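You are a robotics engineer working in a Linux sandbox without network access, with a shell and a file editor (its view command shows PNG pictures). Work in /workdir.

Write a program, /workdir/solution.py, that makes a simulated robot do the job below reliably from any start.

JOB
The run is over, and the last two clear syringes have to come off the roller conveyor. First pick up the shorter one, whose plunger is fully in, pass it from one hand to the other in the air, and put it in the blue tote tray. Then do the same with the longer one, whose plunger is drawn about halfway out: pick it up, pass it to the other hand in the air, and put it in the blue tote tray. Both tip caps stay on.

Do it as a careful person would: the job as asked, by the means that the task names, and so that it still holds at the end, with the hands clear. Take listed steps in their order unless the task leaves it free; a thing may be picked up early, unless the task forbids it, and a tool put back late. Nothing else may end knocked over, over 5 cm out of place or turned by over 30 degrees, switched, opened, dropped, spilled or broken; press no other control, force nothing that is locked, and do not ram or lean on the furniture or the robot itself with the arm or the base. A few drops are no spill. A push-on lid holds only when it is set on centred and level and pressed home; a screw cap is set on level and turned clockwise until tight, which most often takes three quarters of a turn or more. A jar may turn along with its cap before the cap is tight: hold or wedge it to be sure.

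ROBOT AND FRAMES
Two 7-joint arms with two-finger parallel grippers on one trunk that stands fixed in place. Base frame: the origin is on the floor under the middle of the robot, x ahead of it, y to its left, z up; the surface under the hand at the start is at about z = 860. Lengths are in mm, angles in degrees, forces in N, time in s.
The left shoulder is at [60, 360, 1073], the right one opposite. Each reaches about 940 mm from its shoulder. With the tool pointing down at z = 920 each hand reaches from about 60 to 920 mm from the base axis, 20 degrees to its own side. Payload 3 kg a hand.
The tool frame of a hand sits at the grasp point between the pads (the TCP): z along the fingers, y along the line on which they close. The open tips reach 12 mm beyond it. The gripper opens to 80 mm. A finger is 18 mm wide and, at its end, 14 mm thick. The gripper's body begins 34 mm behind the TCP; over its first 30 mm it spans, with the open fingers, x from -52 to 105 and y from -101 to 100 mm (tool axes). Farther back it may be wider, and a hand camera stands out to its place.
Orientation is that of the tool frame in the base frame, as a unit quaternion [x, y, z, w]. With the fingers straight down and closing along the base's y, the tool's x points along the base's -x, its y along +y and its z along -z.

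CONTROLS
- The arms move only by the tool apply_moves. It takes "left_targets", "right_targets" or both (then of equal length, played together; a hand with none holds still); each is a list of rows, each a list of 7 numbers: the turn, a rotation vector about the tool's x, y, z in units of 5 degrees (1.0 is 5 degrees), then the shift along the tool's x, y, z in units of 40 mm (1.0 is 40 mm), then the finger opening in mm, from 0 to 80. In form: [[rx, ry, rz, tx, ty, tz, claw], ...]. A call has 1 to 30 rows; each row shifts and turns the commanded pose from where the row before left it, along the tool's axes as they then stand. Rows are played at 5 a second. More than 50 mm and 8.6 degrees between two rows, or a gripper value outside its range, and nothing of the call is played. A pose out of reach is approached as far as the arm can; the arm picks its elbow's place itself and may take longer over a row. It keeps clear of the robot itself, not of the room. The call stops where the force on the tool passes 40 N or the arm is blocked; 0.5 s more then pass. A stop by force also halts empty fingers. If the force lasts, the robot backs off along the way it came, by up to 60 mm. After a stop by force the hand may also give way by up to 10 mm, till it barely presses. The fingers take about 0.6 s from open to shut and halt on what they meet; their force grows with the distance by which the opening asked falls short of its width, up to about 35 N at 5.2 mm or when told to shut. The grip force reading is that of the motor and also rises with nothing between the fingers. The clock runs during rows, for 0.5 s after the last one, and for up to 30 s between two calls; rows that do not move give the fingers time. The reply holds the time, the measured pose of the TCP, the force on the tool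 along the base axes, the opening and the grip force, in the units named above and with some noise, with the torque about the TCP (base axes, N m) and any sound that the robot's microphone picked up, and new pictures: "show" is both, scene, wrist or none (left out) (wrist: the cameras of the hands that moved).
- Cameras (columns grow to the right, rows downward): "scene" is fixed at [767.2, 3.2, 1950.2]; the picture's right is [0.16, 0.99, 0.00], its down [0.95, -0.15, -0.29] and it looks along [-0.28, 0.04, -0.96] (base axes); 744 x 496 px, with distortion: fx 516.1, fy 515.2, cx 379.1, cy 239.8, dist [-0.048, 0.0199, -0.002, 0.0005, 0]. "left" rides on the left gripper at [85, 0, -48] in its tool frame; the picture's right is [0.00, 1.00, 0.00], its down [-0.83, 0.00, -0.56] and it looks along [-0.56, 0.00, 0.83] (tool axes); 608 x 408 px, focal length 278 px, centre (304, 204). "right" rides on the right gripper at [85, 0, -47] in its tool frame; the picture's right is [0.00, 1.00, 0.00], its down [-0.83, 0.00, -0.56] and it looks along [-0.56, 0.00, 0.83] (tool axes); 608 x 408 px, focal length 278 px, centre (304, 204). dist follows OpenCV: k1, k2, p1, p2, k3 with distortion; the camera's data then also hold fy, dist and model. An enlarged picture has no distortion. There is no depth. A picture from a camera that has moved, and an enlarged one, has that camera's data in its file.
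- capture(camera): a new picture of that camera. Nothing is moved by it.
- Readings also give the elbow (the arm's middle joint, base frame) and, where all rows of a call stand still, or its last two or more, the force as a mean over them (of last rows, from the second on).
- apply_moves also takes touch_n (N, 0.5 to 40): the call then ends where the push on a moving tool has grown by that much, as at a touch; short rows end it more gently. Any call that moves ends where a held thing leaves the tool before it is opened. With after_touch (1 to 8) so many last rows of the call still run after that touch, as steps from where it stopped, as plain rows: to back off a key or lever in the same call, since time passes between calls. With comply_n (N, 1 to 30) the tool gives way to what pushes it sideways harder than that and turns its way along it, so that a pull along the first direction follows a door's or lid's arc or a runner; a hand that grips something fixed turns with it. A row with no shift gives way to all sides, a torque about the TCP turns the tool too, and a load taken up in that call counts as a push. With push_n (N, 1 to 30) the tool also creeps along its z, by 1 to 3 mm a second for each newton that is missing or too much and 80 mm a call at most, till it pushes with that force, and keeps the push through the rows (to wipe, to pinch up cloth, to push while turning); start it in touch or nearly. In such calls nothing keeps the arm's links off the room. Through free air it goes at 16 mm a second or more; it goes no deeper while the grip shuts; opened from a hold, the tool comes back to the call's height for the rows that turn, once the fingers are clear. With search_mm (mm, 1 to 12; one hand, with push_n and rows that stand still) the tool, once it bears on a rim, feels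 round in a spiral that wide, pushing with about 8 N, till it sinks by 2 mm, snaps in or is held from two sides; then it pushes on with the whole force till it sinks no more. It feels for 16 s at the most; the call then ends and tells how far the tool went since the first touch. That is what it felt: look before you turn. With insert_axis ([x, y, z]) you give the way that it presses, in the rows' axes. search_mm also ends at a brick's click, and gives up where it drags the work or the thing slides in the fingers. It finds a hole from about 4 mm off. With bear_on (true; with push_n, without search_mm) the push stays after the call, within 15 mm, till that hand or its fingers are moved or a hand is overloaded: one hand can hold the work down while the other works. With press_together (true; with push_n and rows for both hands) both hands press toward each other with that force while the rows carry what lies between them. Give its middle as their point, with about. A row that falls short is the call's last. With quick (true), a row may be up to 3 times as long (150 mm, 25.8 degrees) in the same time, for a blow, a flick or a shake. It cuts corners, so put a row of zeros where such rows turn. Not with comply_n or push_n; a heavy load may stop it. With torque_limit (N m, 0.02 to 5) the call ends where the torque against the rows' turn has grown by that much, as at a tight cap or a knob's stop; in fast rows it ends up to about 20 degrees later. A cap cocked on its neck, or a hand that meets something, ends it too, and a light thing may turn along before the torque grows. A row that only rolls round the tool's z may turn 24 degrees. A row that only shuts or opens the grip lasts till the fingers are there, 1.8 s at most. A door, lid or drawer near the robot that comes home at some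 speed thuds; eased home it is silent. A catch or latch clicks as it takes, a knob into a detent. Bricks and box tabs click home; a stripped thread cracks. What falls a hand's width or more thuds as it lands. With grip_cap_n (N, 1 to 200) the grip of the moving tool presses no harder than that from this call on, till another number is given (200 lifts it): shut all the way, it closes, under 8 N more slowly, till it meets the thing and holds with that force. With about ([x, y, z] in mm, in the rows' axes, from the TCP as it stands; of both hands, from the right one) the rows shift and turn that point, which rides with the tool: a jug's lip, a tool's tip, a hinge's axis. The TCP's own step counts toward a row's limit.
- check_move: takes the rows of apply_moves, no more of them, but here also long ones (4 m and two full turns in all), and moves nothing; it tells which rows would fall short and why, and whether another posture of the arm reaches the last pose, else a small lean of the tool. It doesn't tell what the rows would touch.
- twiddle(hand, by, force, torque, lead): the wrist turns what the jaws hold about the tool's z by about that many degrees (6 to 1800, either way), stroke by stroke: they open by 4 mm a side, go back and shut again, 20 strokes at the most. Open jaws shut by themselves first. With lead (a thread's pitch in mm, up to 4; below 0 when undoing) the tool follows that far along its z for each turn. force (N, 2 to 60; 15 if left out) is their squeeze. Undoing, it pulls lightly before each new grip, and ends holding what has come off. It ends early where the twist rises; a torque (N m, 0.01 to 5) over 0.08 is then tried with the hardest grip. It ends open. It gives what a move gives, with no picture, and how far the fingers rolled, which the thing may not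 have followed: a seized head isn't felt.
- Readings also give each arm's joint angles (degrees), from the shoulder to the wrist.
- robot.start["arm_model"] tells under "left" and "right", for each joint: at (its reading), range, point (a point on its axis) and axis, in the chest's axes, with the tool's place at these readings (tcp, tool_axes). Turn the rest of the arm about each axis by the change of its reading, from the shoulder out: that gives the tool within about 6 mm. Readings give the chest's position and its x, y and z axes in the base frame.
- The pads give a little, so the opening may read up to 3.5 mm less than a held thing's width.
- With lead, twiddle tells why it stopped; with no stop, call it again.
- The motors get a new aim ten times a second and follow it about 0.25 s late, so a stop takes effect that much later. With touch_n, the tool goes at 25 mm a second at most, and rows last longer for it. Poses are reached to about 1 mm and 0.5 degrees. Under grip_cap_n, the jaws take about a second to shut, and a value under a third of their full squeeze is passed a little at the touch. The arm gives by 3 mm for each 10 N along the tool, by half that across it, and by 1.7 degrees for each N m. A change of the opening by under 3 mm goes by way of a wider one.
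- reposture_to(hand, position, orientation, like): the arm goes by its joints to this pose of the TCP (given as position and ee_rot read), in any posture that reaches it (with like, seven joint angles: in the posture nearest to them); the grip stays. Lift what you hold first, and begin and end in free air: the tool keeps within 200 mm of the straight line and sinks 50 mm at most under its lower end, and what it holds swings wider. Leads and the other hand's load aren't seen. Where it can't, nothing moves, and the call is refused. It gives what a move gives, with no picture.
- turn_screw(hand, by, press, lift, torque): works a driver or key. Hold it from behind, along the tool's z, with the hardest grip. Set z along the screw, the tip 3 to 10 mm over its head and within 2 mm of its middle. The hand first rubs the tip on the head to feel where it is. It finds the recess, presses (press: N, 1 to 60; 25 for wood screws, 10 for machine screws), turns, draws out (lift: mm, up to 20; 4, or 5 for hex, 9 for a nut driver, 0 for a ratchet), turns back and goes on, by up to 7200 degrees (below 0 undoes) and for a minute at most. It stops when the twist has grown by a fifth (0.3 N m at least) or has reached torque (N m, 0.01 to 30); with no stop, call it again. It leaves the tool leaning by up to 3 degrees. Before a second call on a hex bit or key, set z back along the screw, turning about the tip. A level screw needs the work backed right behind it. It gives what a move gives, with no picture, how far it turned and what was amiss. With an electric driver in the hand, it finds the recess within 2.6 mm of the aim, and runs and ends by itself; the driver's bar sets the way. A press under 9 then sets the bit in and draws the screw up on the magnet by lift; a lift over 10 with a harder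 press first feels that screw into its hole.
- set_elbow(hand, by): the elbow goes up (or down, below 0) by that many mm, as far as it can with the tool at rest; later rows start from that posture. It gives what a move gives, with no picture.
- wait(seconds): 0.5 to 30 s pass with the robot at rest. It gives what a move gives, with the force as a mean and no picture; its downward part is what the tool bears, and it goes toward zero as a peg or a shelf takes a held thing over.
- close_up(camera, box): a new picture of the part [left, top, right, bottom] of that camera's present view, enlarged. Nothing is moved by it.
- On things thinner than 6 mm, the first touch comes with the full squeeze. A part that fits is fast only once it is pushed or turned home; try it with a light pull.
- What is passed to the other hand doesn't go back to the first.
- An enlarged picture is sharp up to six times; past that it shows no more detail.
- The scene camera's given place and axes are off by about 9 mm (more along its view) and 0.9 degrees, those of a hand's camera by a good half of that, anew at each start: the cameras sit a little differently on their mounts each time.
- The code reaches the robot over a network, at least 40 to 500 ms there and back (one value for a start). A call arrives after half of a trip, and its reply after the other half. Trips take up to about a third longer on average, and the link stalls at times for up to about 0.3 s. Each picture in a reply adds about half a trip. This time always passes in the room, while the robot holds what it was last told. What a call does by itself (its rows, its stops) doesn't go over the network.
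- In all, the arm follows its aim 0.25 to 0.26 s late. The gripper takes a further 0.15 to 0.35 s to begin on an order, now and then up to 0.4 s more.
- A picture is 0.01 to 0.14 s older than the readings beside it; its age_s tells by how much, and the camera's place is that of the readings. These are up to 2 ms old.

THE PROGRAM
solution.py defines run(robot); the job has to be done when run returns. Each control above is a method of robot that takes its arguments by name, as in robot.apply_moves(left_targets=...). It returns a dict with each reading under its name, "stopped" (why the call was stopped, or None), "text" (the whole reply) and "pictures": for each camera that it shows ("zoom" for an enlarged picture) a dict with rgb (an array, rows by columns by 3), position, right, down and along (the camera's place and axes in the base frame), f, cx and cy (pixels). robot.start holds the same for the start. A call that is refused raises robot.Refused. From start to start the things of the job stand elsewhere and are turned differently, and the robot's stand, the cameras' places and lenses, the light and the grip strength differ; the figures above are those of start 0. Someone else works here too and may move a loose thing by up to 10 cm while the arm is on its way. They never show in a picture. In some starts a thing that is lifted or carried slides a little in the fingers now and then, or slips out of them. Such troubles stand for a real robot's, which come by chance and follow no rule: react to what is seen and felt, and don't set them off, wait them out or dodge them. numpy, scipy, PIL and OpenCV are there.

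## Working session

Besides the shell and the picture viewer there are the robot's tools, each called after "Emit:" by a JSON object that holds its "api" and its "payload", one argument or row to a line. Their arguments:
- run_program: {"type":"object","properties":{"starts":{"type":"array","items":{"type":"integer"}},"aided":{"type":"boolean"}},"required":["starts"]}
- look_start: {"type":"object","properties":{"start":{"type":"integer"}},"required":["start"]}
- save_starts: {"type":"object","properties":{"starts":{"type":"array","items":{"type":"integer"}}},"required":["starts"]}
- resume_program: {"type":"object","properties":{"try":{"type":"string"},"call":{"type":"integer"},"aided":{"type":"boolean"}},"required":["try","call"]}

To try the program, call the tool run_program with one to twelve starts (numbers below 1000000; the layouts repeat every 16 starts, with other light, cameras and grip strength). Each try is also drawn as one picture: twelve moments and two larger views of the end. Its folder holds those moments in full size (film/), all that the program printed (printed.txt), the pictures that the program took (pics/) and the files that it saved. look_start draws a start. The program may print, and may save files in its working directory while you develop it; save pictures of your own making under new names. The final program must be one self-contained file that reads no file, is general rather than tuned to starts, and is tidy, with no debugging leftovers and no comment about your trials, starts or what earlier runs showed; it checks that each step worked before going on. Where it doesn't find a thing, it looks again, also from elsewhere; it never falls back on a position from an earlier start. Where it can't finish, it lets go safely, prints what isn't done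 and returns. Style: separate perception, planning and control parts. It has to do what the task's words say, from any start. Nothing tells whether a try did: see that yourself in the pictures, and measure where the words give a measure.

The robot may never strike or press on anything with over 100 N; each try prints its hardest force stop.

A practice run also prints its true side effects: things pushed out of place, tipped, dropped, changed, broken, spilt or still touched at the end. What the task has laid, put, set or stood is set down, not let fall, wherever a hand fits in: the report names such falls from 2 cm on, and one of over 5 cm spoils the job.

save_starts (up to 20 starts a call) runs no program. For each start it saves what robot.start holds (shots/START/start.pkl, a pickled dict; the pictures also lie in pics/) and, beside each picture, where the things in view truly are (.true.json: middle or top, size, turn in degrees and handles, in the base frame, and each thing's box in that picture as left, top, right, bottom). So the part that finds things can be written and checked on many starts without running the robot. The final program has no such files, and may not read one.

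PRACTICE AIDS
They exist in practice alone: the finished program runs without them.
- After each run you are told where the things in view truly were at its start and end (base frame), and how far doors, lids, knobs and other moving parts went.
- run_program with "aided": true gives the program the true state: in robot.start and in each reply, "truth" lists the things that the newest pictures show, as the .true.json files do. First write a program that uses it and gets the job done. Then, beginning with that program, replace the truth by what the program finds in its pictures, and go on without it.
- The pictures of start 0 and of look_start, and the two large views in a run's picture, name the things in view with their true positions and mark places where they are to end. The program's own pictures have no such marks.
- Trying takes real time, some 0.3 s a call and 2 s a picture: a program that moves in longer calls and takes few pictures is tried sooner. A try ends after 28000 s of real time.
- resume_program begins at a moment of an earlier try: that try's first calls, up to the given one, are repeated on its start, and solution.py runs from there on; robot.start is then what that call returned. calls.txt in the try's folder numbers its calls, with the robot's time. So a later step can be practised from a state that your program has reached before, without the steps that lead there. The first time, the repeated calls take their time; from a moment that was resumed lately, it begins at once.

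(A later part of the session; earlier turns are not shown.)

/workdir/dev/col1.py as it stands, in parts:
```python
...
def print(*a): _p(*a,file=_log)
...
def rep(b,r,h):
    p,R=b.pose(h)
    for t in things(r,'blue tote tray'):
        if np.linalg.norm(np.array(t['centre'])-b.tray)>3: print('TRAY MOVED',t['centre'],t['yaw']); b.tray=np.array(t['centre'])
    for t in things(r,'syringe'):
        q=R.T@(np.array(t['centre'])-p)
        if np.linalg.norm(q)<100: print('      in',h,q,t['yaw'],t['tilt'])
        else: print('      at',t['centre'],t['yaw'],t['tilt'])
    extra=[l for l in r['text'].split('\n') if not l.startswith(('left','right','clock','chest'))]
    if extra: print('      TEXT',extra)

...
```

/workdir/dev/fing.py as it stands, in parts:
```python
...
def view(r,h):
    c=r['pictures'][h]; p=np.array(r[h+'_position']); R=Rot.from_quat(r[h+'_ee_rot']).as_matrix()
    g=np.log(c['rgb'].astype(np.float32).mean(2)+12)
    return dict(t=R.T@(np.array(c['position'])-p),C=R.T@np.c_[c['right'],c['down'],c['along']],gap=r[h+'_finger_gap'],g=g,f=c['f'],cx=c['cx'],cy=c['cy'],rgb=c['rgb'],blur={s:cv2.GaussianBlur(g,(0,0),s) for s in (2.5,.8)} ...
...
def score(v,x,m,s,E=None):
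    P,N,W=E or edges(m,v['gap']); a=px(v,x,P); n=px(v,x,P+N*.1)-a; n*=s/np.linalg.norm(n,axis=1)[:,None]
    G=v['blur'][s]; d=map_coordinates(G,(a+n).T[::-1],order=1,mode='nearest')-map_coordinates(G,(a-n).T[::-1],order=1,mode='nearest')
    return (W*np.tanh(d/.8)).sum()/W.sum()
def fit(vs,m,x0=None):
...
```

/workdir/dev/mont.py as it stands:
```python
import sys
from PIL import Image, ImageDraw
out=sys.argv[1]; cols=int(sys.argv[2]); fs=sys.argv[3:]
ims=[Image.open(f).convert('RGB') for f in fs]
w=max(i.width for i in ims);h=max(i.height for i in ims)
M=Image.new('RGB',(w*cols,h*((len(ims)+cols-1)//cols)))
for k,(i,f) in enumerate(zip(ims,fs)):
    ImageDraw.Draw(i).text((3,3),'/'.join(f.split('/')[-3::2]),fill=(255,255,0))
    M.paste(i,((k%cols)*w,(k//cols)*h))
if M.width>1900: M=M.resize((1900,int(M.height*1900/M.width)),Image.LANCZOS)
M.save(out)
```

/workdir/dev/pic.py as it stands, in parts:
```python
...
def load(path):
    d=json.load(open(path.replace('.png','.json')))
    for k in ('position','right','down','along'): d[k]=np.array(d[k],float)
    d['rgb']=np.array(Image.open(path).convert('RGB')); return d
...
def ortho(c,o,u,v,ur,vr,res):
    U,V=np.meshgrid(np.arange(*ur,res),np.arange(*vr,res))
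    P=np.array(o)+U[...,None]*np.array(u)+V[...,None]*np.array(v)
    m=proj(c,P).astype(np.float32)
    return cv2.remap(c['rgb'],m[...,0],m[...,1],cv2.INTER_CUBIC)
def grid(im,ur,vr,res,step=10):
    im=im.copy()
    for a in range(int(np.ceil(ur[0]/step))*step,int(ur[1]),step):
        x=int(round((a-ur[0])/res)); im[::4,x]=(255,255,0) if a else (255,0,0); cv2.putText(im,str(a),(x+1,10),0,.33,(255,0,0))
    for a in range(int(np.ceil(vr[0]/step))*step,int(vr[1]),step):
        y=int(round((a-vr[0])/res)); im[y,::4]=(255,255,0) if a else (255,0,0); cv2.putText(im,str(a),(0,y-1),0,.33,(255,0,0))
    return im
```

View /tmp/m.png

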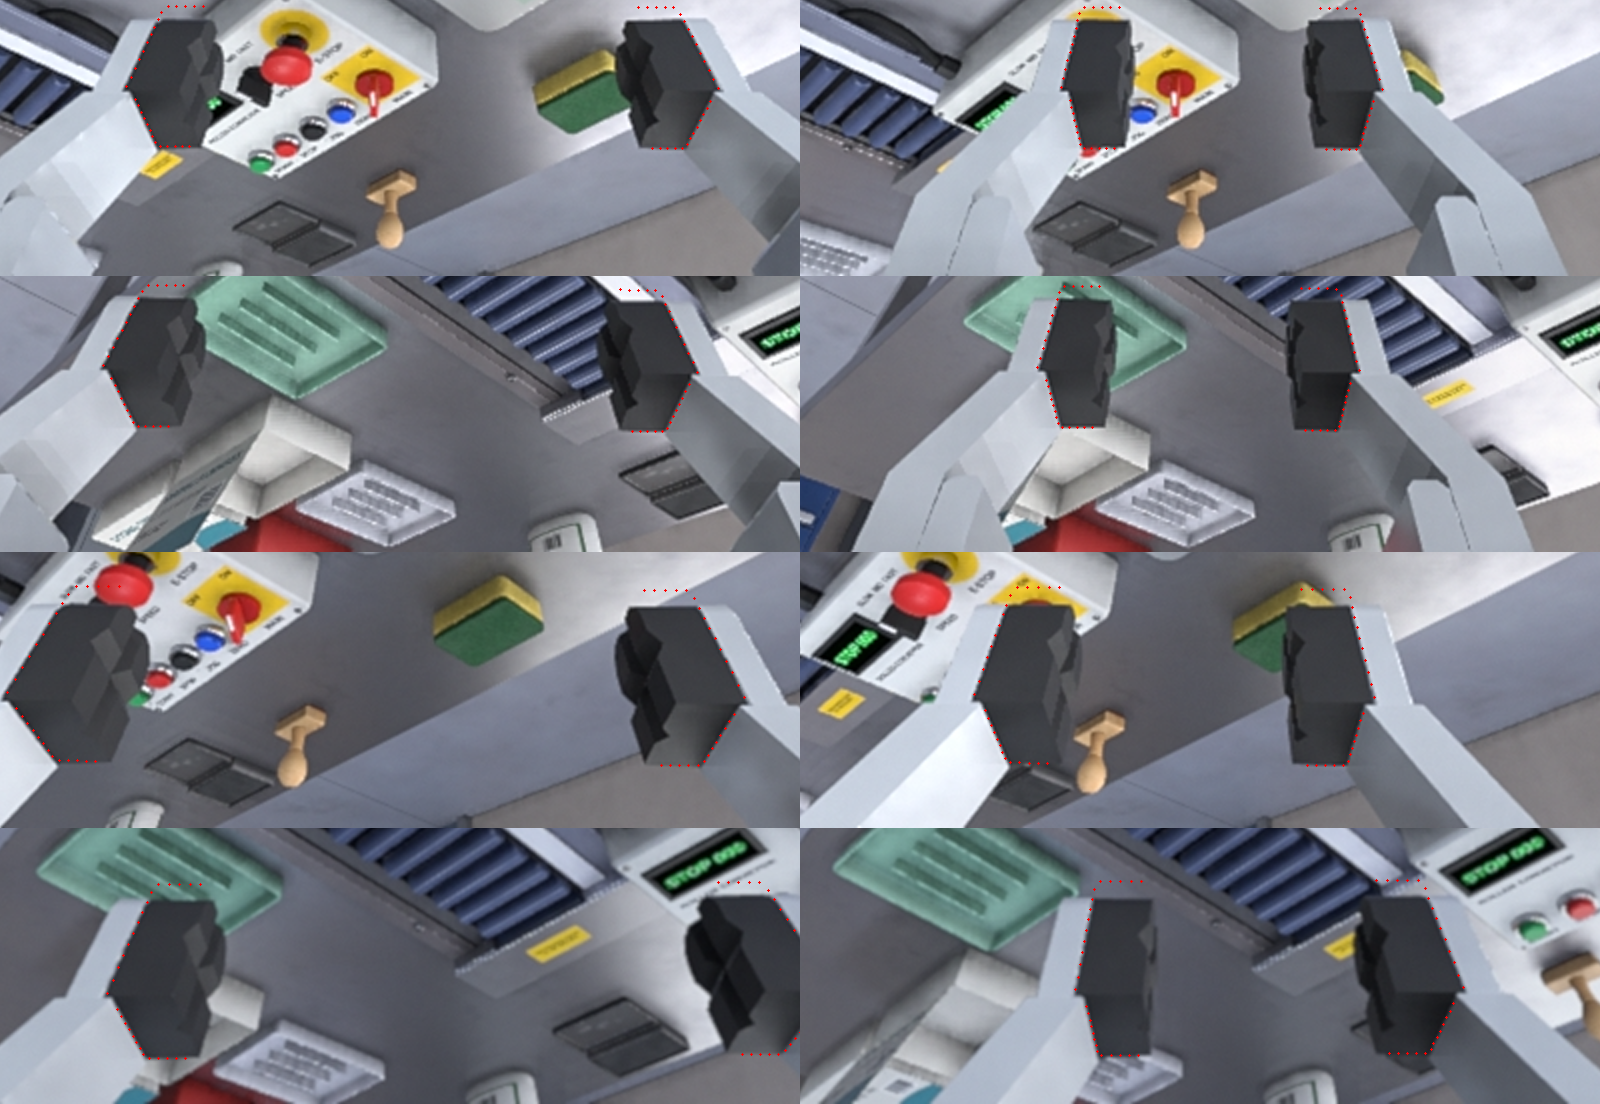

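```bash
cd /workdir; cat > dev/fing2.py <<'E'
import sys; sys.path.insert(0,'dev')
from fing import *
import pic
sets={}
for s in (0,3,6,7,9,13):
    for h in ('left','right'): sets[s,h]=[view(pickle.load(open(f'runs/009_start{s}/cal{i}.pkl','rb')),h) for i in (0,1,5,6)]
m,X=pickle.load(open('dev/fing.pkl','rb'))
m=np.array([8,12,-4,9.6,7.94,-7.86,.5])
for k in X: X[k][:3]+=[-1,0,3]
for it in range(4):
    def cm(q):
        mm=np.r_[8,q[0],-4,q[1],q[2],q[3],.5]
        return -np.mean([score(v,X[k],mm,2.5 if it<1 else .8) for k,vs in sets.items() for v in vs])
    o=minimize(cm,m[[1,3,4,5]],method='BFGS',options=dict(eps=.02,gtol=1e-3)); m[[1,3,4,5]]=o.x; print(m,o.fun)
    for k,v in sets.items(): X[k]=fit(v,m,X[k])[0]
for k,v in sets.items(): print(k,X[k],np.array([score(u,X[k],m,.8) for u in v]), 'single80',(fit(v[:1],m,X[k])[0]-X[k]).round(1))
print(np.mean(list(X.values()),0))
pickle.dump((m,X),open('dev/fing2.pkl','wb'))
rows=[]
for s in (0,3,7,13):
    row=[]
    for k in (0,1):
        r=pickle.load(open(f'runs/009_start{s}/hover{k}.pkl','rb')); v=view(r,'right'); x=X[s,'right']
        R=Rot.from_quat(r['right_ee_rot']).as_matrix(); p=np.array(r['right_position'])
        C=R@v['C']@Rot.from_rotvec(np.radians(x[3:])).as_matrix()
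        c=dict(position=p+R@(v['t']+x[:3]),right=C[:,0],down=C[:,1],along=C[:,2],f=v['f'],cx=v['cx']-.5,cy=v['cy']-.5,rgb=v['rgb'])
        t=sorted([t for t in r['truth'] if t['name']=='syringe'],key=lambda t:np.linalg.norm(np.array(t['centre'])-p))[0]
        u=np.array([1,-1,0])/2**.5; w=np.array([1,1,0])/2**.5
        row.append(pic.grid(pic.ortho(c,t['centre'],u,w,(-100,120),(-25,25),.25),(-100,120),(-25,25),.25))
    rows.append(np.hstack(row))
cv2.imwrite('/tmp/m.png',np.vstack(rows)[...,::-1])
E
time python dev/fing2.py
```

```text
[ 8.   11.92 -4.    9.56  8.07 -7.47  0.5 ] -0.5878457731843886
[ 8.   11.87 -4.    9.57  7.99 -8.09  0.5 ] -0.5015739634168465
[ 8.   11.85 -4.    9.55  7.98 -8.09  0.5 ] -0.5035032117136172
[ 8.   11.82 -4.    9.54  7.98 -8.11  0.5 ] -0.5038488599378727
(0, 'left') [  5.22  -1.4  -10.8   -0.35  -0.06  -0.12] [0.51 0.58 0.5  0.58] single80 [-0.2  0.1  0.2 -0.   0.   0.1]
(0, 'right') [  7.14   1.66 -11.18  -0.14  -0.3   -0.39] [0.54 0.55 0.41 0.52] single80 [-0.1  0.1  0.1 -0.1  0.   0. ]
(3, 'left') [-6.2   3.97  6.21 -0.43 -0.11 -0.33] [0.44 0.52 0.42 0.53] single80 [-0.2  0.1  0.1  0.   0.   0. ]
(3, 'right') [-1.82 -8.82  6.26 -0.11  0.52  0.09] [0.44 0.49 0.45 0.41] single80 [-0.2  0.   0.  -0.1  0.   0.1]
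(6, 'left') [-0.01 -1.99  5.47 -0.61 -0.12 -0.32] [0.61 0.7  0.63 0.53] single80 [-0.   0.  -0.  -0.   0.1  0. ]
(6, 'right') [ 0.53  0.54 -5.39 -0.38 -0.09  0.11] [0.45 0.45 0.45 0.43] single80 [-0.1  0.1  0.1 -0.1  0.   0. ]
(7, 'left') [ 1.11 -0.99  1.81 -0.45 -0.45 -0.06] [0.49 0.51 0.49 0.49] single80 [-0.2  0.   0.1  0.  -0.   0.1]
(7, 'right') [-6.58  1.37  6.07 -0.21 -0.07 -0.37] [0.43 0.44 0.29 0.51] single80 [-0.  -0.   0.  -0.  -0.   0.1]
(9, 'left') [ 4.   -2.64 -3.62 -0.44 -0.16 -0.27] [0.56 0.65 0.47 0.64] single80 [ 0.1  0.  -0.1 -0.   0.   0.1]
(9, 'right') [-3.99 -4.47  8.38 -0.23  0.43 -0.44] [0.44 0.49 0.45 0.46] single80 [0.  0.  0.  0.  0.  0.1]
(13, 'left') [-0.47 -0.2   5.92 -0.56 -0.29 -0.38] [0.52 0.54 0.45 0.6 ] single80 [-0.1  0.   0.1  0.1  0.   0.1]
(13, 'right') [ 5.61  0.58 -2.56 -0.5  -0.12 -0.64] [0.52 0.55 0.5  0.57] single80 [0.  0.  0.  0.1 0.  0. ]
[ 0.38 -1.03  0.55 -0.37 -0.07 -0.26]
real	1m2.031s
user	1m1.792s
sys	0m0.368s
```

View /tmp/m.png

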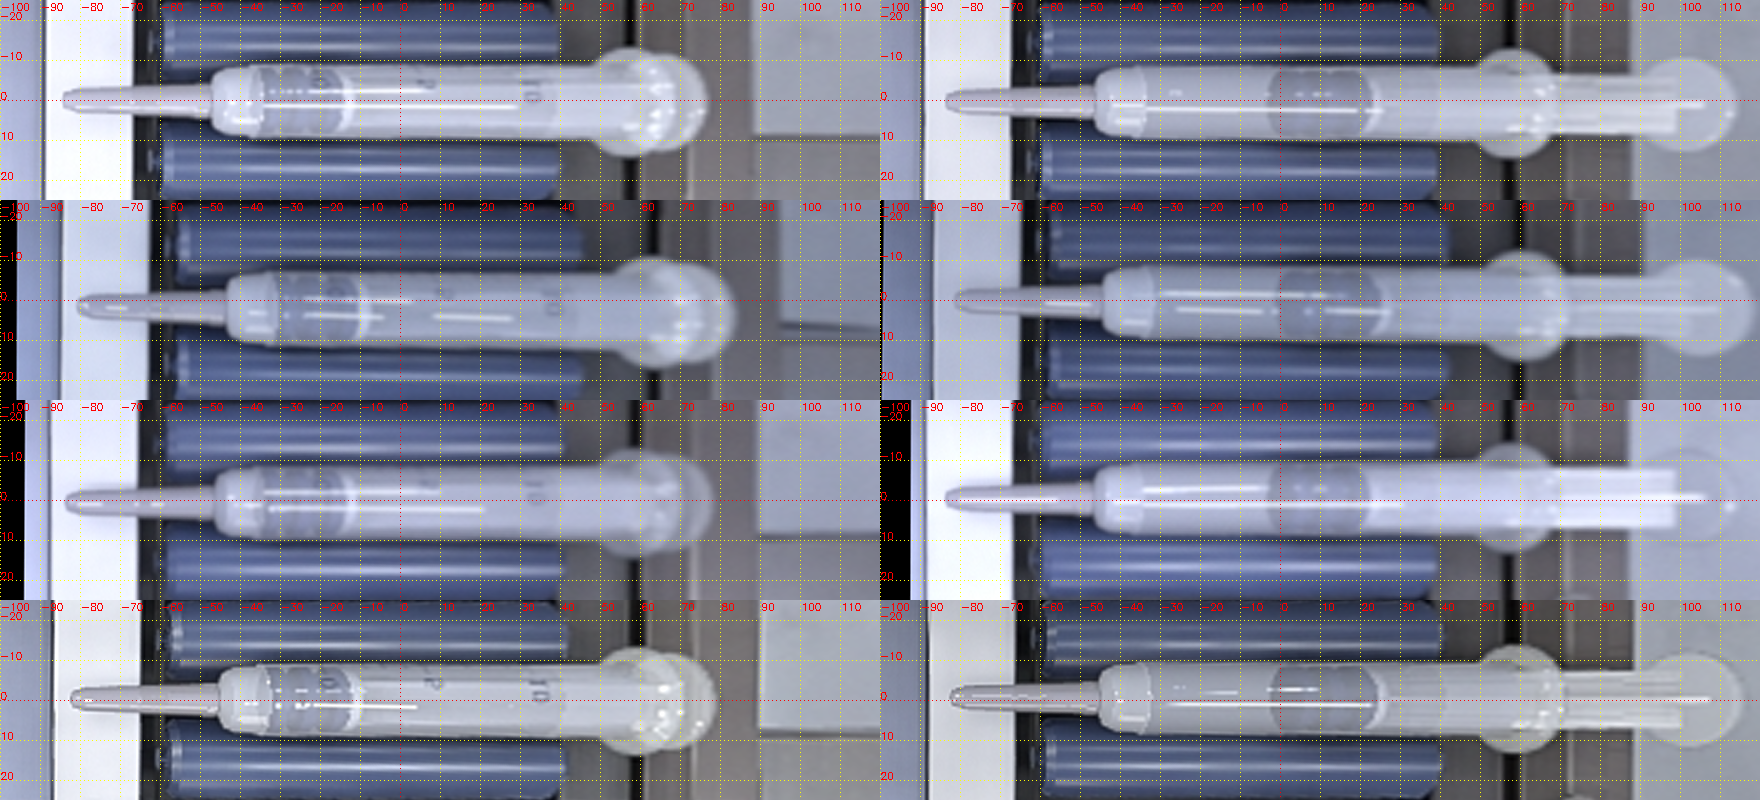

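```bash
cd /workdir; python dev/mont.py /tmp/m.png 2 shots/{6,11,14,1}/pics/000_scene.png; grep -h "^left err" runs/008_start{9,14,15}/log.txt | sed 's/.*None//' | cut -c1-70 | head -48 | awk 'NR%8==1||NR%8==3||NR%8==4||NR%8==6||NR%8==0'; echo; grep -h "^right err.*elbow" runs/008_start*/log.txt | sed 's/.*None//' | cut -c1-60 | head -12
```

```text
 [13.2, 2.5, -19.9, 134.2, 85.9, 95.3, -46.8] gap 80.1 elbow [155.0, 3
 [21.1, 2.8, -11.0, 133.3, 97.6, 83.1, -46.5] gap 45.1 0.1 [0.2, -1.0,
 [18.4, 1.0, 11.1, 125.7, -0.3, 53.4, 88.7] gap 17.1 32.5 [0.6, 0.0, -
left err [0.   0.77 5.4 ] [0.   0.   0.02] stopped in row 12 (left han
 [12.8, -30.8, -9.9, 136.8, -5.4, 73.7, 5.7] gap 35.1 0.1 [-0.5, -0.2,
 [32.2, 3.3, -39.1, 133.9, 86.3, 96.3, -47.0] gap 35.1 elbow [156.4, 3
 [39.2, 3.6, -29.7, 133.5, 98.4, 84.9, -46.9] gap 44.9 0.1 [0.3, 0.3, 
 [52.1, 13.2, -22.3, 110.3, 5.9, 57.9, 86.5] gap 17.3 32.0 [0.7, -0.2,
left err [-0.98  1.08  5.  ] [ 0.06 -0.1   0.18] stopped in row 12 (le
 [41.2, -37.4, -31.9, 136.7, -19.0, 77.0, 19.6] gap 35.0 0.1 [0.1, 0.2
 [11.5, -14.8, -22.7, 152.2, 78.5, 92.7, -48.3] gap 80.0 elbow [58.0, 
 [21.0, -14.2, -11.2, 152.3, 95.9, 81.0, -49.0] gap 44.9 0.1 [0.4, 0.3
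 [2.1, -40.6, 25.6, 161.1, 19.4, 58.4, 9.6] gap 17.7 22.2 [0.9, 0.3, 0
left err [0.98 0.62 6.4 ] [ 0.    0.   -0.05] stopped in row 11 (left 
 [-10.3, -30.9, 9.6, 136.6, 5.2, 74.2, -3.4] gap 35.4 0.1 [-0.7, 0.4, 
 [7.8, -14.6, -19.0, 152.5, 78.9, 93.3, -48.4] gap 35.4 elbow [59.2, 3
 [17.4, -14.4, -7.9, 152.6, 96.0, 82.3, -48.9] gap 45.3 0.0 [0.1, -0.2
 [4.2, -38.0, 35.0, 157.5, 24.6, 57.5, 17.8] gap 17.1 21.7 [-0.3, 0.1,
left err [-0.19  1.76  6.1 ] [-0.24 -0.34  0.06] stopped in row 12 (le
 [-12.3, -30.9, 11.5, 136.7, 6.1, 73.8, -4.4] gap 35.1 0.1 [-0.4, 0.1,
 [3.9, -14.4, -15.1, 152.5, 79.5, 94.4, -48.5] gap 80.1 elbow [63.0, 3
 [13.3, -14.1, -4.2, 152.9, 96.1, 83.0, -49.8] gap 45.2 0.0 [-0.6, 0.0
 [-4.9, -37.3, 16.3, 161.0, 12.1, 56.1, -35.4] gap 17.4 20.4 [-0.7, 0.
left err [ 2.04 -0.45  4.1 ] [0.  0.  0.2] stopped in row 14 (left han
 [-18.1, -32.0, 16.2, 137.0, 9.0, 74.1, -6.5] gap 35.3 0.1 [-0.6, -0.1
 [-0.7, -13.6, -10.8, 152.0, 79.9, 95.6, -49.0] gap 35.3 elbow [63.2, 
 [9.1, -13.2, 0.0, 152.3, 96.9, 83.9, -49.1] gap 45.4 0.0 [0.1, 0.9, -
 [-2.6, -49.8, 26.1, 166.2, 22.1, 62.2, -32.8] gap 17.4 21.4 [0.3, -0.
left err [ 1.64 -0.07  9.1 ] [ 0.    0.36 -0.02] stopped in row 10 (le
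 [-36.3, -36.6, 30.8, 136.0, 18.2, 77.0, -15.0] gap 35.2 0.1 [-0.1, 0.

 [22.8, 3.6, 12.9, 131.6, 116.5, 65.3, -51.4] gap 17.0 elbow
 [15.2, 3.6, 20.5, 131.5, 116.5, 64.4, -51.4] gap 16.7 elbow
 [18.6, 3.7, 17.0, 131.6, 116.0, 65.3, -51.2] gap 17.1 elbow
 [8.8, 4.5, 27.2, 131.8, 116.2, 64.5, -52.4] gap 17.3 elbow 
 [16.7, 4.0, 18.9, 131.3, 116.1, 64.8, -51.3] gap 17.4 elbow
 [7.2, 4.0, 28.8, 131.6, 116.3, 64.0, -51.9] gap 17.2 elbow 
 [-14.1, 16.9, 27.1, 117.0, 92.5, 76.3, -43.3] gap 17.4 elbo
 [-29.7, 20.0, 44.8, 117.4, 88.8, 70.9, -43.7] gap 16.8 elbo
 [25.1, 3.9, 10.1, 131.2, 116.4, 65.5, -51.1] gap 17.2 elbow
 [20.6, 3.8, 15.1, 131.8, 116.4, 65.1, -51.7] gap 17.0 elbow
 [18.6, 4.5, 17.6, 130.9, 116.9, 64.2, -52.3] gap 17.1 elbow
 [8.8, 4.4, 26.7, 131.5, 115.8, 64.8, -52.0] gap 17.2 elbow 
```

View /tmp/m.png

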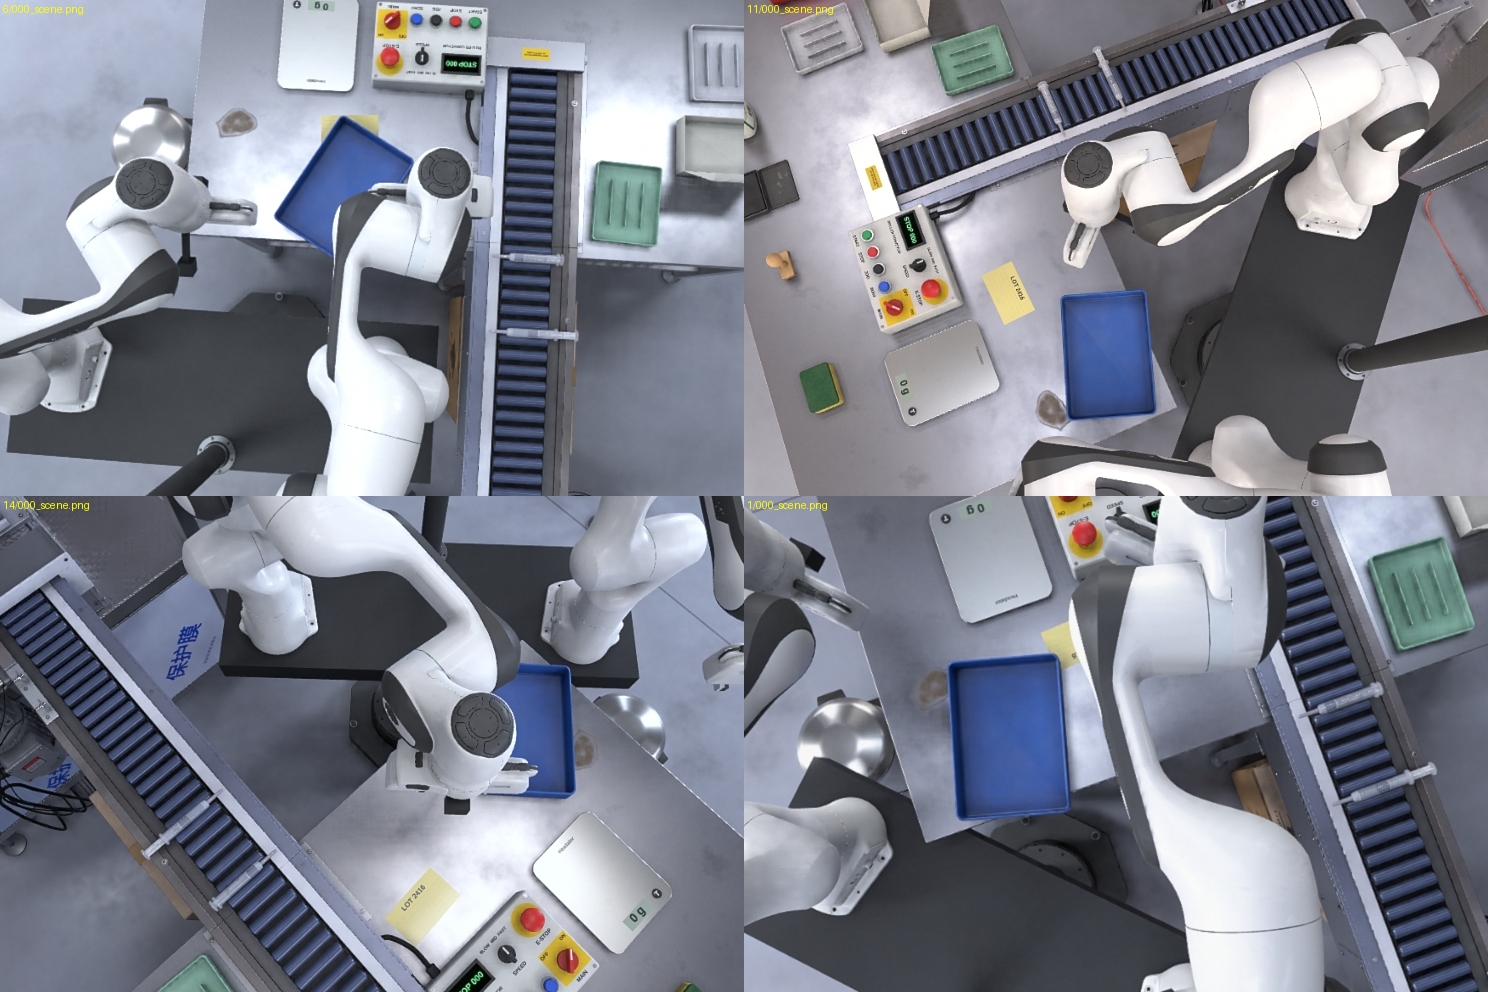

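```bash
mkdir -p /workdir/src; cd /workdir; cat > src/a_head.py <<'E'
"""Take two syringes off a roller conveyor, pass each from hand to hand, and lay them in a blue tray.

Lengths are in mm, angles in degrees, forces in N, and places in the robot's base frame.
The file has four parts: perception, planning, control, and the job that ties them together.
"""
import itertools
from dataclasses import dataclass, replace

import cv2
import numpy as np
from scipy.ndimage import map_coordinates
from scipy.spatial.transform import Rotation

UP = np.array([0.0, 0.0, 1.0])
HANDS = ('left', 'right')
TABLE_Z = 860.0

# The tray: half its length and width at the rim, and the heights of its rim and floor.
TRAY_HALF = np.array([135.0, 95.0])
TRAY_RIM_Z = TABLE_Z + 45.0
TRAY_FLOOR_Z = TABLE_Z + 4.0

# A syringe: stations along its axis, counted from the barrel's middle toward the plunger, and radii.
CAP_END, SHOULDER, STOPPER_IN, FLANGE, THUMB_IN = -84.0, -46.5, -24.5, 57.0, 66.0
CAP_RADIUS, BARREL_RADIUS, FLANGE_RADIUS = 3.8, 9.2, 13.2
DRAWN_OUT = 17.0

# A finger pad in the tool frame: half its width, its two ends along z, and its thickness at front and base.
PAD_HALF_WIDTH, PAD_BASE, PAD_TIP, PAD_FRONT, PAD_BACK = 8.0, -4.0, 12.0, 9.55, 8.0


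def unit(vector):
    return vector / np.linalg.norm(vector, axis=-1, keepdims=True)


def turn(rotation_vector):
    return Rotation.from_rotvec(rotation_vector, degrees=True).as_matrix()


def heading(vector):
    return float(np.degrees(np.arctan2(vector[1], vector[0])))


def flat_distance(a, b):
    return float(np.hypot(a[0] - b[0], a[1] - b[1]))


@dataclass(frozen=True)
class Frame:
    """A place and three axes, which are the matrix's columns."""
    origin: np.ndarray
    axes: np.ndarray

    def to_parent(self, points):
        return self.origin + np.asarray(points, float) @ self.axes.T

    def to_local(self, points):
        return (np.asarray(points, float) - self.origin) @ self.axes

    def carry(self, local):
        return Frame(self.to_parent(local.origin), self.axes @ local.axes)

    def relative(self, other):
        return Frame(self.to_local(other.origin), self.axes.T @ other.axes)

    def varied(self, changes):
        """Origins and axes after each change: a shift and a rotation vector in the frame's own axes."""
        changes = np.atleast_2d(changes)
        return self.to_parent(changes[:, :3]), self.axes @ turn(changes[:, 3:])

    def changed(self, change):
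        origins, axes = self.varied(change)
        return Frame(origins[0], axes[0])


@dataclass(frozen=True)
class Syringe:
    """The frame's x runs from the tip to the plunger; drawn is how far the plunger is out."""
    frame: Frame
    drawn: float
    quality: float

    @property
    def kind(self):
        return 'longer' if self.drawn > DRAWN_OUT else 'shorter'

    def point(self, station):
        return self.frame.to_parent([station, 0.0, 0.0])

    def spine(self):
        return np.linspace(self.point(CAP_END), self.point(THUMB_IN + self.drawn), 20)


@dataclass(frozen=True)
class Tray:
    """The frame sits in the middle of the rim, with x along the long side."""
    frame: Frame
    quality: float

    def room(self, points):
        """The least distance by which the points lie inside the rim, seen from above."""
        return float(np.min(TRAY_HALF - np.abs(self.frame.to_local(points)[..., :2])))
E
cat > src/b_perception.py <<'E'


# ---------------------------------------------------------------------------------------------------------------------
# Perception
# ---------------------------------------------------------------------------------------------------------------------

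def tool_frame(reading, hand):
    return Frame(np.array(reading[f'{hand}_position'], float),
                 Rotation.from_quat(reading[f'{hand}_ee_rot']).as_matrix())


def camera_frame(picture):
    axes = np.column_stack([picture['right'], picture['down'], picture['along']])
    return Frame(np.array(picture['position'], float), Rotation.from_matrix(axes).as_matrix())


class View:
    """A picture and its camera. Rows from finger_row on show the camera's own gripper."""

    def __init__(self, picture, frame=None):
        self.frame = frame or camera_frame(picture)
        self.focal = np.array([picture['f'], picture.get('fy', picture['f'])], float)
        self.centre = np.array([picture['cx'], picture['cy']], float) - 0.5
        self.distortion = picture.get('dist')
        rgb = np.asarray(picture['rgb'], np.float32)
        self.size = np.array(rgb.shape[1::-1])
        self.finger_row = self.size[1]
        self.whiteness = np.log(rgb.min(axis=2) + 15.0)
        red, green, blue = cv2.split(cv2.GaussianBlur(rgb, (0, 0), 0.7))
        saturation = np.minimum(blue - red, 1.6 * (blue - green)) / (blue + red + 12.0)
        self.blueness = np.clip((saturation - 0.26) / 0.14, 0.0, 1.0)
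        self._slopes = {}

    def pixels(self, camera_points):
        depth = camera_points[..., 2:]
        flat = np.where(depth > 1.0, camera_points[..., :2] / np.maximum(depth, 1.0), 5.0)
        if self.distortion is not None:
            k1, k2, p1, p2, _ = self.distortion
            x, y = flat[..., 0], flat[..., 1]
            r2 = np.minimum(x * x + y * y, 2.0)
            gain = 1.0 + k1 * r2 + k2 * r2 * r2
            flat = np.stack([x * gain + 2 * p1 * x * y + p2 * (r2 + 2 * x * x),
                             y * gain + 2 * p2 * x * y + p1 * (r2 + 2 * y * y)], axis=-1)
        return flat * self.focal + self.centre

    def project(self, points):
        return self.pixels(self.frame.to_local(points))

    def shows(self, pixels):
        return np.all((pixels >= 1) & (pixels <= self.size - 2), axis=-1)

    def sample(self, image, pixels):
        return map_coordinates(image, [pixels[..., 1], pixels[..., 0]], order=1, mode='nearest')

    def edge_match(self, pixels, ahead, blur, softness):
        """How the picture's slope lies to an outline that runs from each pixel toward the one ahead.

        Gives the slope's part across the outline (1: a clear edge, brighter on the right) and its part along it.
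        """
        if blur not in self._slopes:
            smooth = cv2.GaussianBlur(self.whiteness, (0, 0), blur)
            self._slopes[blur] = [slope * 2.5 * blur for slope in np.gradient(smooth)[::-1]]
        gx, gy = (self.sample(slope, pixels) for slope in self._slopes[blur])
        step = ahead - pixels
        scale = self.shows(pixels) / (np.linalg.norm(step, axis=-1) + 1e-9) / np.sqrt(gx * gx + gy * gy + softness ** 2)
        return (gy * step[..., 0] - gx * step[..., 1]) * scale, (gx * step[..., 0] + gy * step[..., 1]) * scale

    def top_view(self, image, middle, half, pitch):
        """The image spread over the level plane through middle, with each cell's place and whether it is seen."""
        offsets = np.arange(-half, half + pitch / 2, pitch)
        x, y = np.meshgrid(offsets, offsets)
        places = middle + np.dstack([x, y, np.zeros_like(x)])
        pixels = self.project(places).astype(np.float32)
        seen = self.shows(pixels) & (pixels[..., 1] < self.finger_row)
        return cv2.remap(image, pixels, None, cv2.INTER_LINEAR, borderMode=cv2.BORDER_REPLICATE), places, seen

    def aim(self, height):
        """Where the middle of the picture meets a level plane, and how far around that the picture reaches."""
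        along = self.frame.axes[:, 2]
        distance = (self.frame.origin[2] - height) / max(-along[2], 0.5)
        middle = self.frame.origin + along * distance
        return np.array([middle[0], middle[1], height]), float(np.clip(1.3 * distance, 200.0, 750.0))


def grid(*ranges):
    return np.array(list(itertools.product(*ranges)), float)


def climb(score, start, steps, halvings=4):
    """Walk uphill from start on a score that takes many parameter rows at once; a step of 0 locks a parameter."""
    best = np.array(start, float)
    moves = grid(*[(0.0, -step, step) if step else (0.0,) for step in steps])
    moves = moves[np.count_nonzero(moves, axis=1) <= 3]
    for _ in range(halvings):
        for _ in range(12):
            scores = score(best + moves)
            choice = int(np.argmax(scores))
            if choice == 0:
                break
            best = best + moves[choice]
        moves = moves / 2
    return best, float(scores[choice])


def stroke(start, end, count, weight):
    """Rows of point, direction and weight along a straight edge."""
    start, end = np.array(start, float), np.array(end, float)
    share = (np.arange(count)[:, None] + 0.5) / count
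    return np.column_stack([start + share * (end - start), np.tile([*unit(end - start), weight], (count, 1))])


def mirrored(edges):
    """The edges together with their mirror image in y, which keeps the same side on its right."""
    return np.vstack([edges, edges * [1, -1, 1, -1, 1, -1, 1]])


def pad_edges(gap):
    """The outline of the dark finger pads in the tool frame, with the brighter side on its right."""
    x, inner = PAD_HALF_WIDTH, gap / 2 + 1.5
    front, back = gap / 2 + PAD_FRONT, gap / 2 + PAD_BACK
    return mirrored(np.vstack([stroke((x, front, PAD_BASE), (x, front, PAD_TIP), 10, 1.0),
                               stroke((-x, back, PAD_BASE), (x, back, PAD_BASE), 8, 1.0),
                               stroke((x, front, PAD_TIP), (x, inner, PAD_TIP), 5, 0.6),
                               stroke((-x, inner, PAD_BASE), (-x, back, PAD_BASE), 5, 0.6)]))


def calibrate_camera(readings, hand):
    """The change that takes a hand camera's given frame to its true one, found from where it sees its own pads."""
    shots = []
    for reading in readings:
        picture = reading['pictures'][hand]
        mount = tool_frame(reading, hand).relative(camera_frame(picture))
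        shots.append((View(picture, mount), pad_edges(reading[f'{hand}_finger_gap'])))

    def score(changes, blur):
        total = 0.0
        for view, edges in shots:
            origins, axes = view.frame.varied(changes)
            points = (edges[:, :3] - origins[:, None]) @ axes
            across, _ = view.edge_match(view.pixels(points), view.pixels(points + 0.1 * edges[:, 3:6] @ axes), blur, 0.7)
            total = total + across @ edges[:, 6] / edges[:, 6].sum()
        return total / len(shots) - 0.01 * np.sum(changes[:, 3:] ** 2, axis=1)

    sideways = np.arange(-15, 15.1, 1.5)
    changes = grid(sideways, sideways, np.arange(-27, 27.1, 3), [0], [0], [0])
    starts = changes[np.argsort(-score(changes, 2.5))[:3]]
    rough = max((climb(lambda c: score(c, 2.5), start, (1, 1, 2, 0, 0, 0), 2) for start in starts), key=lambda f: f[1])
    return climb(lambda c: score(c, 0.9), rough[0], (0.4, 0.4, 0.8, 0, 0, 0.4))


def hand_view(reading, hand, correction):
    picture = reading['pictures'][hand]
    view = View(picture, camera_frame(picture).changed(correction))
    view.finger_row = view.project(tool_frame(reading, hand).to_parent([PAD_HALF_WIDTH, 0.0, PAD_TIP]))[1] - 3
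    return view


def arc(station, radius, angles, weight):
    """Rows of point, direction and weight on a circle round the syringe's axis."""
    a = np.radians(angles)
    zero = np.zeros_like(a)
    return np.column_stack([zero + station, radius * np.cos(a), radius * np.sin(a),
                            zero, -np.sin(a), np.cos(a), zero + weight])


# A syringe's outline, with x along its axis and z toward the camera. The sides have the syringe on their right.
SYRINGE_SIDES = mirrored(np.vstack([
    stroke((-37, BARREL_RADIUS, 0), (47, BARREL_RADIUS, 0), 20, 1.0),
    stroke((SHOULDER + 1, 7.6, 0), (-39, 8.6, 0), 2, 1.0),
    stroke((SHOULDER - 0.5, 4.6, 0), (SHOULDER + 0.5, 7.0, 0), 2, 2.0)]))
SYRINGE_MARKS = mirrored(np.vstack([
    stroke((CAP_END + 5, CAP_RADIUS - 0.6, 0), (SHOULDER - 3, CAP_RADIUS + 0.4, 0), 8, 1.0),
    stroke((CAP_END, 0, 0), (CAP_END, 2, 0), 1, 2.0),
    arc(FLANGE, FLANGE_RADIUS, [-36, -24, -12, 0, 12, 24, 36], 1.0)]))
SYRINGE_EDGES = np.vstack([SYRINGE_SIDES, SYRINGE_MARKS])


def facing(view, origins, axes):
    """Syringe axes rolled so that z points toward the camera."""
    along = axes[..., 0]
    side = unit(np.cross(view.frame.origin - origins, along))
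    return np.stack([along, side, np.cross(along, side)], axis=-1)


def syringe_score(view, frame, changes, blur, bright):
    """How well the outline fits after each change of the frame, and the share of it that is in the picture.

    With bright, the barrel has to be lighter than what lies behind it.
    """
    origins, axes = frame.varied(changes)
    to_base = facing(view, origins, axes).transpose(0, 2, 1)
    points = origins[:, None] + SYRINGE_EDGES[:, :3] @ to_base
    pixels = view.project(points)
    ahead = view.project(points + 0.1 * SYRINGE_EDGES[:, 3:6] @ to_base)
    across, along = view.edge_match(pixels, ahead, blur, 0.25 if bright else 0.08)
    match = across ** 2 - along ** 2
    if bright:
        match[:, :len(SYRINGE_SIDES)] = across[:, :len(SYRINGE_SIDES)]
    weights = SYRINGE_EDGES[:, 6] / SYRINGE_EDGES[:, 6].sum()
    return match @ weights, view.shows(pixels) @ weights


def plunger_travel(view, frame):
    """How far the plunger is out, from where its dark stopper sits in the barrel, and how much darker that is."""
    stations = np.arange(-46.0, 56.0)
    barrel = Frame(frame.origin, facing(view, frame.origin, frame.axes))
    pixels = view.project(barrel.to_parent(grid(stations, np.linspace(-6, 6, 9), [0])))
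    profile = np.median(view.sample(view.whiteness, pixels).reshape(len(stations), -1), axis=1)

    def level(start, end):
        return profile[(stations >= start) & (stations <= end)].mean()

    travels = np.arange(-2.0, 56.0)
    contrasts = [min(level(at - 19, at - 12), level(at + 11, at + 19)) - level(at - 9, at + 9)
                 for at in STOPPER_IN + travels]
    best = int(np.argmax(contrasts))
    return max(float(travels[best]), 0.0), float(contrasts[best])


def fit_syringe(view, guesses, trials, steps, leeway, bright=True):
    """The syringe that fits best near the guessed frames.

    trials are the changes tried first, steps those of the refinement, and leeway says what change is unremarkable.
    """
    def score(frame, changes, blur):
        return syringe_score(view, frame, changes, blur, bright)[0] - 0.01 * np.sum((changes / leeway) ** 2, axis=1)

    pixels_per_mm = view.focal[0] / max(view.frame.to_local(guesses[0].origin)[2], 50.0)
    coarse, fine = (round(float(np.clip(mm * pixels_per_mm, 0.8, 3.0)), 1) for mm in (1.3, 0.45))
    fits = []
    for frame in guesses:
        start = trials[np.argmax(score(frame, trials, coarse))]
        start, _ = climb(lambda c: score(frame, c, coarse), start, steps, 1)
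        fits.append((*climb(lambda c: score(frame, c, fine), start, np.array(steps) / 2, 3), frame))
    change, _, frame = max(fits, key=lambda fit: fit[1])
    match, share = syringe_score(view, frame, change, fine, bright)
    frame = frame.changed(change)
    return Syringe(frame, plunger_travel(view, frame)[0], float(match[0] / max(share[0], 0.7)))


def light_bars(view, height, count):
    """Frames of the most barrel-like light strips on a level plane."""
    middle, half = view.aim(height)
    pitch = 2.0
    image, places, seen = view.top_view(view.whiteness, middle, half, pitch)
    size = image.shape[0]
    pivot = ((size - 1) / 2, (size - 1) / 2)
    best, best_angle = np.zeros_like(image), np.zeros_like(image)
    for angle in np.arange(0.0, 180.0, 6.0):
        spin = cv2.getRotationMatrix2D(pivot, angle, 1.0)
        level = cv2.warpAffine(image, spin, (size, size), borderMode=cv2.BORDER_REPLICATE)
        core, flank = cv2.blur(level, (13, 7)), cv2.blur(level, (13, 3))
        piece = core - np.maximum(np.roll(flank, 7, axis=0), np.roll(flank, -7, axis=0))
        pieces = np.stack([np.roll(piece, shift, axis=1) for shift in (-13, 0, 13)])
        bar = (pieces.min(axis=0) + pieces.mean(axis=0)) / 2
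        bar -= np.maximum(np.maximum(np.roll(bar, 65, axis=1), np.roll(bar, -65, axis=1)), 0.0)
        bar = cv2.warpAffine(bar, spin, (size, size), flags=cv2.INTER_LINEAR | cv2.WARP_INVERSE_MAP) * seen
        best_angle[bar > best] = angle
        best = np.maximum(best, bar)
    frames = []
    while len(frames) < count and best.max() > 0.05:
        cell = np.unravel_index(np.argmax(best), best.shape)
        frames.append(Frame(places[cell], turn([0, 0, best_angle[cell]])))
        best[np.all(np.abs(frames[-1].to_local(places)) < [45, 14, 1], axis=-1)] = 0.0
    return frames


def find_syringes(view, height, count=8):
    """The syringes that lie at about this height, the clearest first."""
    trials = grid(np.arange(-36, 37, 3), [-2, 0, 2], [0], [0], [0], [-3, 0, 3])
    found = [fit_syringe(view, [bar, bar.changed([0, 0, 0, 0, 0, 180])], trials,
                         (1.5, 1, 2, 0, 0, 1), np.array([99, 20, 15, 1, 1, 20]))
             for bar in light_bars(view, height, count)]
    return distinct([syringe for syringe in found if syringe.quality > 0.3])


def distinct(syringes):
    kept = []
    for syringe in sorted(syringes, key=lambda s: -s.quality):
        if not any(np.all(np.abs(other.frame.to_local(syringe.frame.origin)[:2]) < [90, 14]) for other in kept):
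            kept.append(syringe)
    return kept


def refit_lying(view, syringe):
    """The same syringe in a closer picture."""
    trials = grid(np.arange(-12, 13, 2), np.arange(-6, 7, 1.5), [-8, -4, 0, 4, 8], [0], [0], [-3, 0, 3])
    return fit_syringe(view, [syringe.frame], trials, (1, 0.7, 1.5, 0, 1, 0.8), np.array([20, 12, 8, 1, 2.5, 8]))


def refit_held(view, frame, bright):
    """A syringe between the fingers: it may have slid along the pads or tilted, but not gone sideways."""
    trials = grid(np.arange(-8, 9, 2), [0], np.arange(-10, 7, 2), [0], np.arange(-12, 13, 3), [0])
    return fit_syringe(view, [frame], trials, (1, 0.4, 1, 0, 1, 0.4), np.array([5, 1, 5, 1, 6, 1]), bright)


def tray_outline_score(view, frame, changes, band):
    """How well blue inside and none outside fits the tray's outline after each change of its frame."""
    side = np.linspace(-0.85, 0.85, 14)
    ones = np.ones_like(side)
    rim = np.vstack([np.column_stack([sign * ones, side]) for sign in (-1, 1)]
                    + [np.column_stack([side, sign * ones]) for sign in (-1, 1)])
    outward = np.trunc(rim)
    origins, axes = frame.varied(changes)

    def blue(offset, drop):
        local = np.column_stack([rim * TRAY_HALF + outward * offset, np.full(len(rim), -drop)])
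        pixels = view.project(origins[:, None] + local @ axes.transpose(0, 2, 1))
        return view.sample(view.blueness, pixels), view.shows(pixels)

    total = 0.0
    for offset in (band / 3, band):
        (inside, seen), (beside, seen_beside) = blue(-offset, 0.0), blue(offset, 0.0)
        beside_foot, _ = blue(offset - 6.0, TRAY_RIM_Z - TABLE_Z)
        total = total + np.mean((inside - np.minimum(beside, beside_foot)) * seen * seen_beside, axis=1)
    return total / 2


def fit_tray(view, frame):
    change = np.zeros(6)
    for band in (20.0, 6.0):
        change, quality = climb(lambda c: tray_outline_score(view, frame, c, band) - 1e-5 * np.sum(c ** 2, axis=1),
                                change, np.array([1, 1, 0, 0, 0, 0.4]) * band / 2.5, 3)
    return Tray(frame.changed(change), quality)


def find_tray(view):
    """The best match for the tray in the picture, or None."""
    middle, half = view.aim(TRAY_RIM_Z)
    pitch = 6.0
    image, places, seen = view.top_view(view.blueness, middle, half + 100.0, pitch)
    image = (image - 0.3) * seen
    offsets = np.arange(-33, 34) * pitch
    cells = np.dstack(np.meshgrid(offsets, offsets))
    fits = []
    for angle in np.arange(0.0, 180.0, 6.0):
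        axes = turn([0, 0, angle])
        depth = np.min(TRAY_HALF - np.abs(cells @ axes[:2, :2]), axis=-1)
        kernel = (depth > 0).astype(np.float32) - ((depth <= 0) & (depth > -24))
        response = cv2.filter2D(image.astype(np.float32), -1, kernel, borderType=cv2.BORDER_CONSTANT)
        cell = np.unravel_index(np.argmax(response), response.shape)
        fits.append((response[cell], Frame(places[cell], axes)))
    fits.sort(key=lambda fit: -fit[0])
    tray = max((fit_tray(view, frame) for _, frame in fits[:4]), key=lambda t: t.quality)
    return tray if tray.quality > 0.3 else None
E
cat > dev/tp.py <<'E'
import pickle,json,time,glob,sys
exec(open('/workdir/src/a_head.py').read()+open('/workdir/src/b_perception.py').read())
np.set_printoptions(precision=1,suppress=True,linewidth=170)
from PIL import Image
def pic(path):
    d=json.load(open(path.replace('.png','.json'))); d['rgb']=np.array(Image.open(path).convert('RGB')); return d
def truth(s):
    T=[]
    for f in ('scene','left','right'): T+=json.load(open(f'/workdir/shots/{s%16}/pics/000_{f}.true.json'))['things']
    tr=[t for t in T if t['name']=='blue tote tray'][0]
    sy=sorted({tuple(t['centre']) for t in T if t['name']=='syringe'},key=lambda c:-c[0])
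    return tr,[np.array(c) for c in sy],(-90 if s%16==6 else -45)
def draw(view,rgb,sy,k=2):
    im=cv2.resize(np.ascontiguousarray(rgb),None,fx=k,fy=k,interpolation=cv2.INTER_CUBIC)
    for s in sy:
        if isinstance(s,Tray):
            P=s.frame.to_parent(np.array([[1,1,0],[1,-1,0],[-1,-1,0],[-1,1,0]])*[*TRAY_HALF,0]); 
            cv2.polylines(im,[np.round((view.project(P)+.5)*k).astype(np.int32)],True,(0,255,0),1); continue
        f=Frame(s.frame.origin,facing(view,s.frame.origin,s.frame.axes))
        for p in view.project(f.to_parent(SYRINGE_EDGES[:,:3])): cv2.circle(im,tuple(np.round((p+.5)*k-.5).astype(int)),1,(255,0,0),-1)
        p=view.project(s.point(STOPPER_IN+s.drawn)); cv2.putText(im,'%.2f %d'%(s.quality,s.drawn),tuple(np.round(p*k+[14,0]).astype(int)),0,.5,(255,255,0),1)
    return im
E
cat > dev/t3.py <<'E'
exec(open('/workdir/dev/tp.py').read())
cal={}
for s in range(16):
    d=pickle.load(open(f'shots/{s}/start.pkl','rb')); tr,sy,yaw=truth(s)
    t=time.time(); out=f'{s} '
    for h in HANDS:
        cal[s,h],q=calibrate_camera([d],h); out+=f'{h[0]}{cal[s,h][[0,1,2,5]]} {q:.2f} '
    print(out,'%.1fs'%(time.time()-t))
pickle.dump(cal,open('dev/cal.pkl','wb'))
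E
python dev/t3.py
```

```text
0 l[ -1.6   2.2 -12.   -0.1] 0.64 r[  1.    0.5 -13.2  -0.4] 0.64  0.5s
1 l[ 4.1  4.2 -1.3  0.3] 0.55 r[-1.1  1.4  0.3 -0.2] 0.62  0.5s
2 l[ 1.1 -5.2  4.5  0.2] 0.65 r[-4.6 -1.2 -1.4  0.2] 0.63  0.5s
3 l[ 3.8  2.3  8.2 -0.2] 0.60 r[-7.5 -2.1  6.   0.5] 0.62  0.5s
4 l[-2.5  0.5 17.9 -0.2] 0.60 r[ 5.3 -1.5  0.1 -0.3] 0.60  0.5s
5 l[-3.1 -1.1  9.8 -0.1] 0.64 r[-1.7  7.3  7.8  0.2] 0.61  0.5s
6 l[-2.2 -2.   3.8 -0.2] 0.77 r[ 0.4  3.5 -4.7 -0.2] 0.59  0.6s
7 l[-1.5 -1.3  0.7  0.1] 0.60 r[ 1.4  2.1  8.3 -0.2] 0.63  0.5s
8 l[-1.6  3.   0.4  0.5] 0.57 r[ -1.6   1.  -10.2   0.1] 0.62  0.4s
9 l[-3.1 -0.3 -5.5 -0.3] 0.64 r[-3.4 -0.7  9.1 -0.1] 0.63  0.5s
10 l[-0.6 -1.7 -2.3 -0.6] 0.65 r[-1.2  4.7 19.   0.1] 0.67  0.4s
11 l[ 1.8 -2.4  7.5  0.1] 0.63 r[ 0.5 -0.8  5.2  0.3] 0.59  0.5s
12 l[ 4.1  3.7 -1.   0.2] 0.65 r[ 6.1 -0.6  1.5  0.1] 0.70  0.4s
13 l[-0.7 -2.1  4.7 -0.4] 0.61 r[ 0.6 -2.1 -5.5 -0.5] 0.65  0.4s
14 l[-0.6 -0.4  5.5 -0.8] 0.59 r[-0.4  0.3  0.2 -0.2] 0.64  0.5s
15 l[ 2.9 -2.5  2.   0.2] 0.56 r[ 5.   2.2  5.1 -0.1] 0.66  0.5s
```

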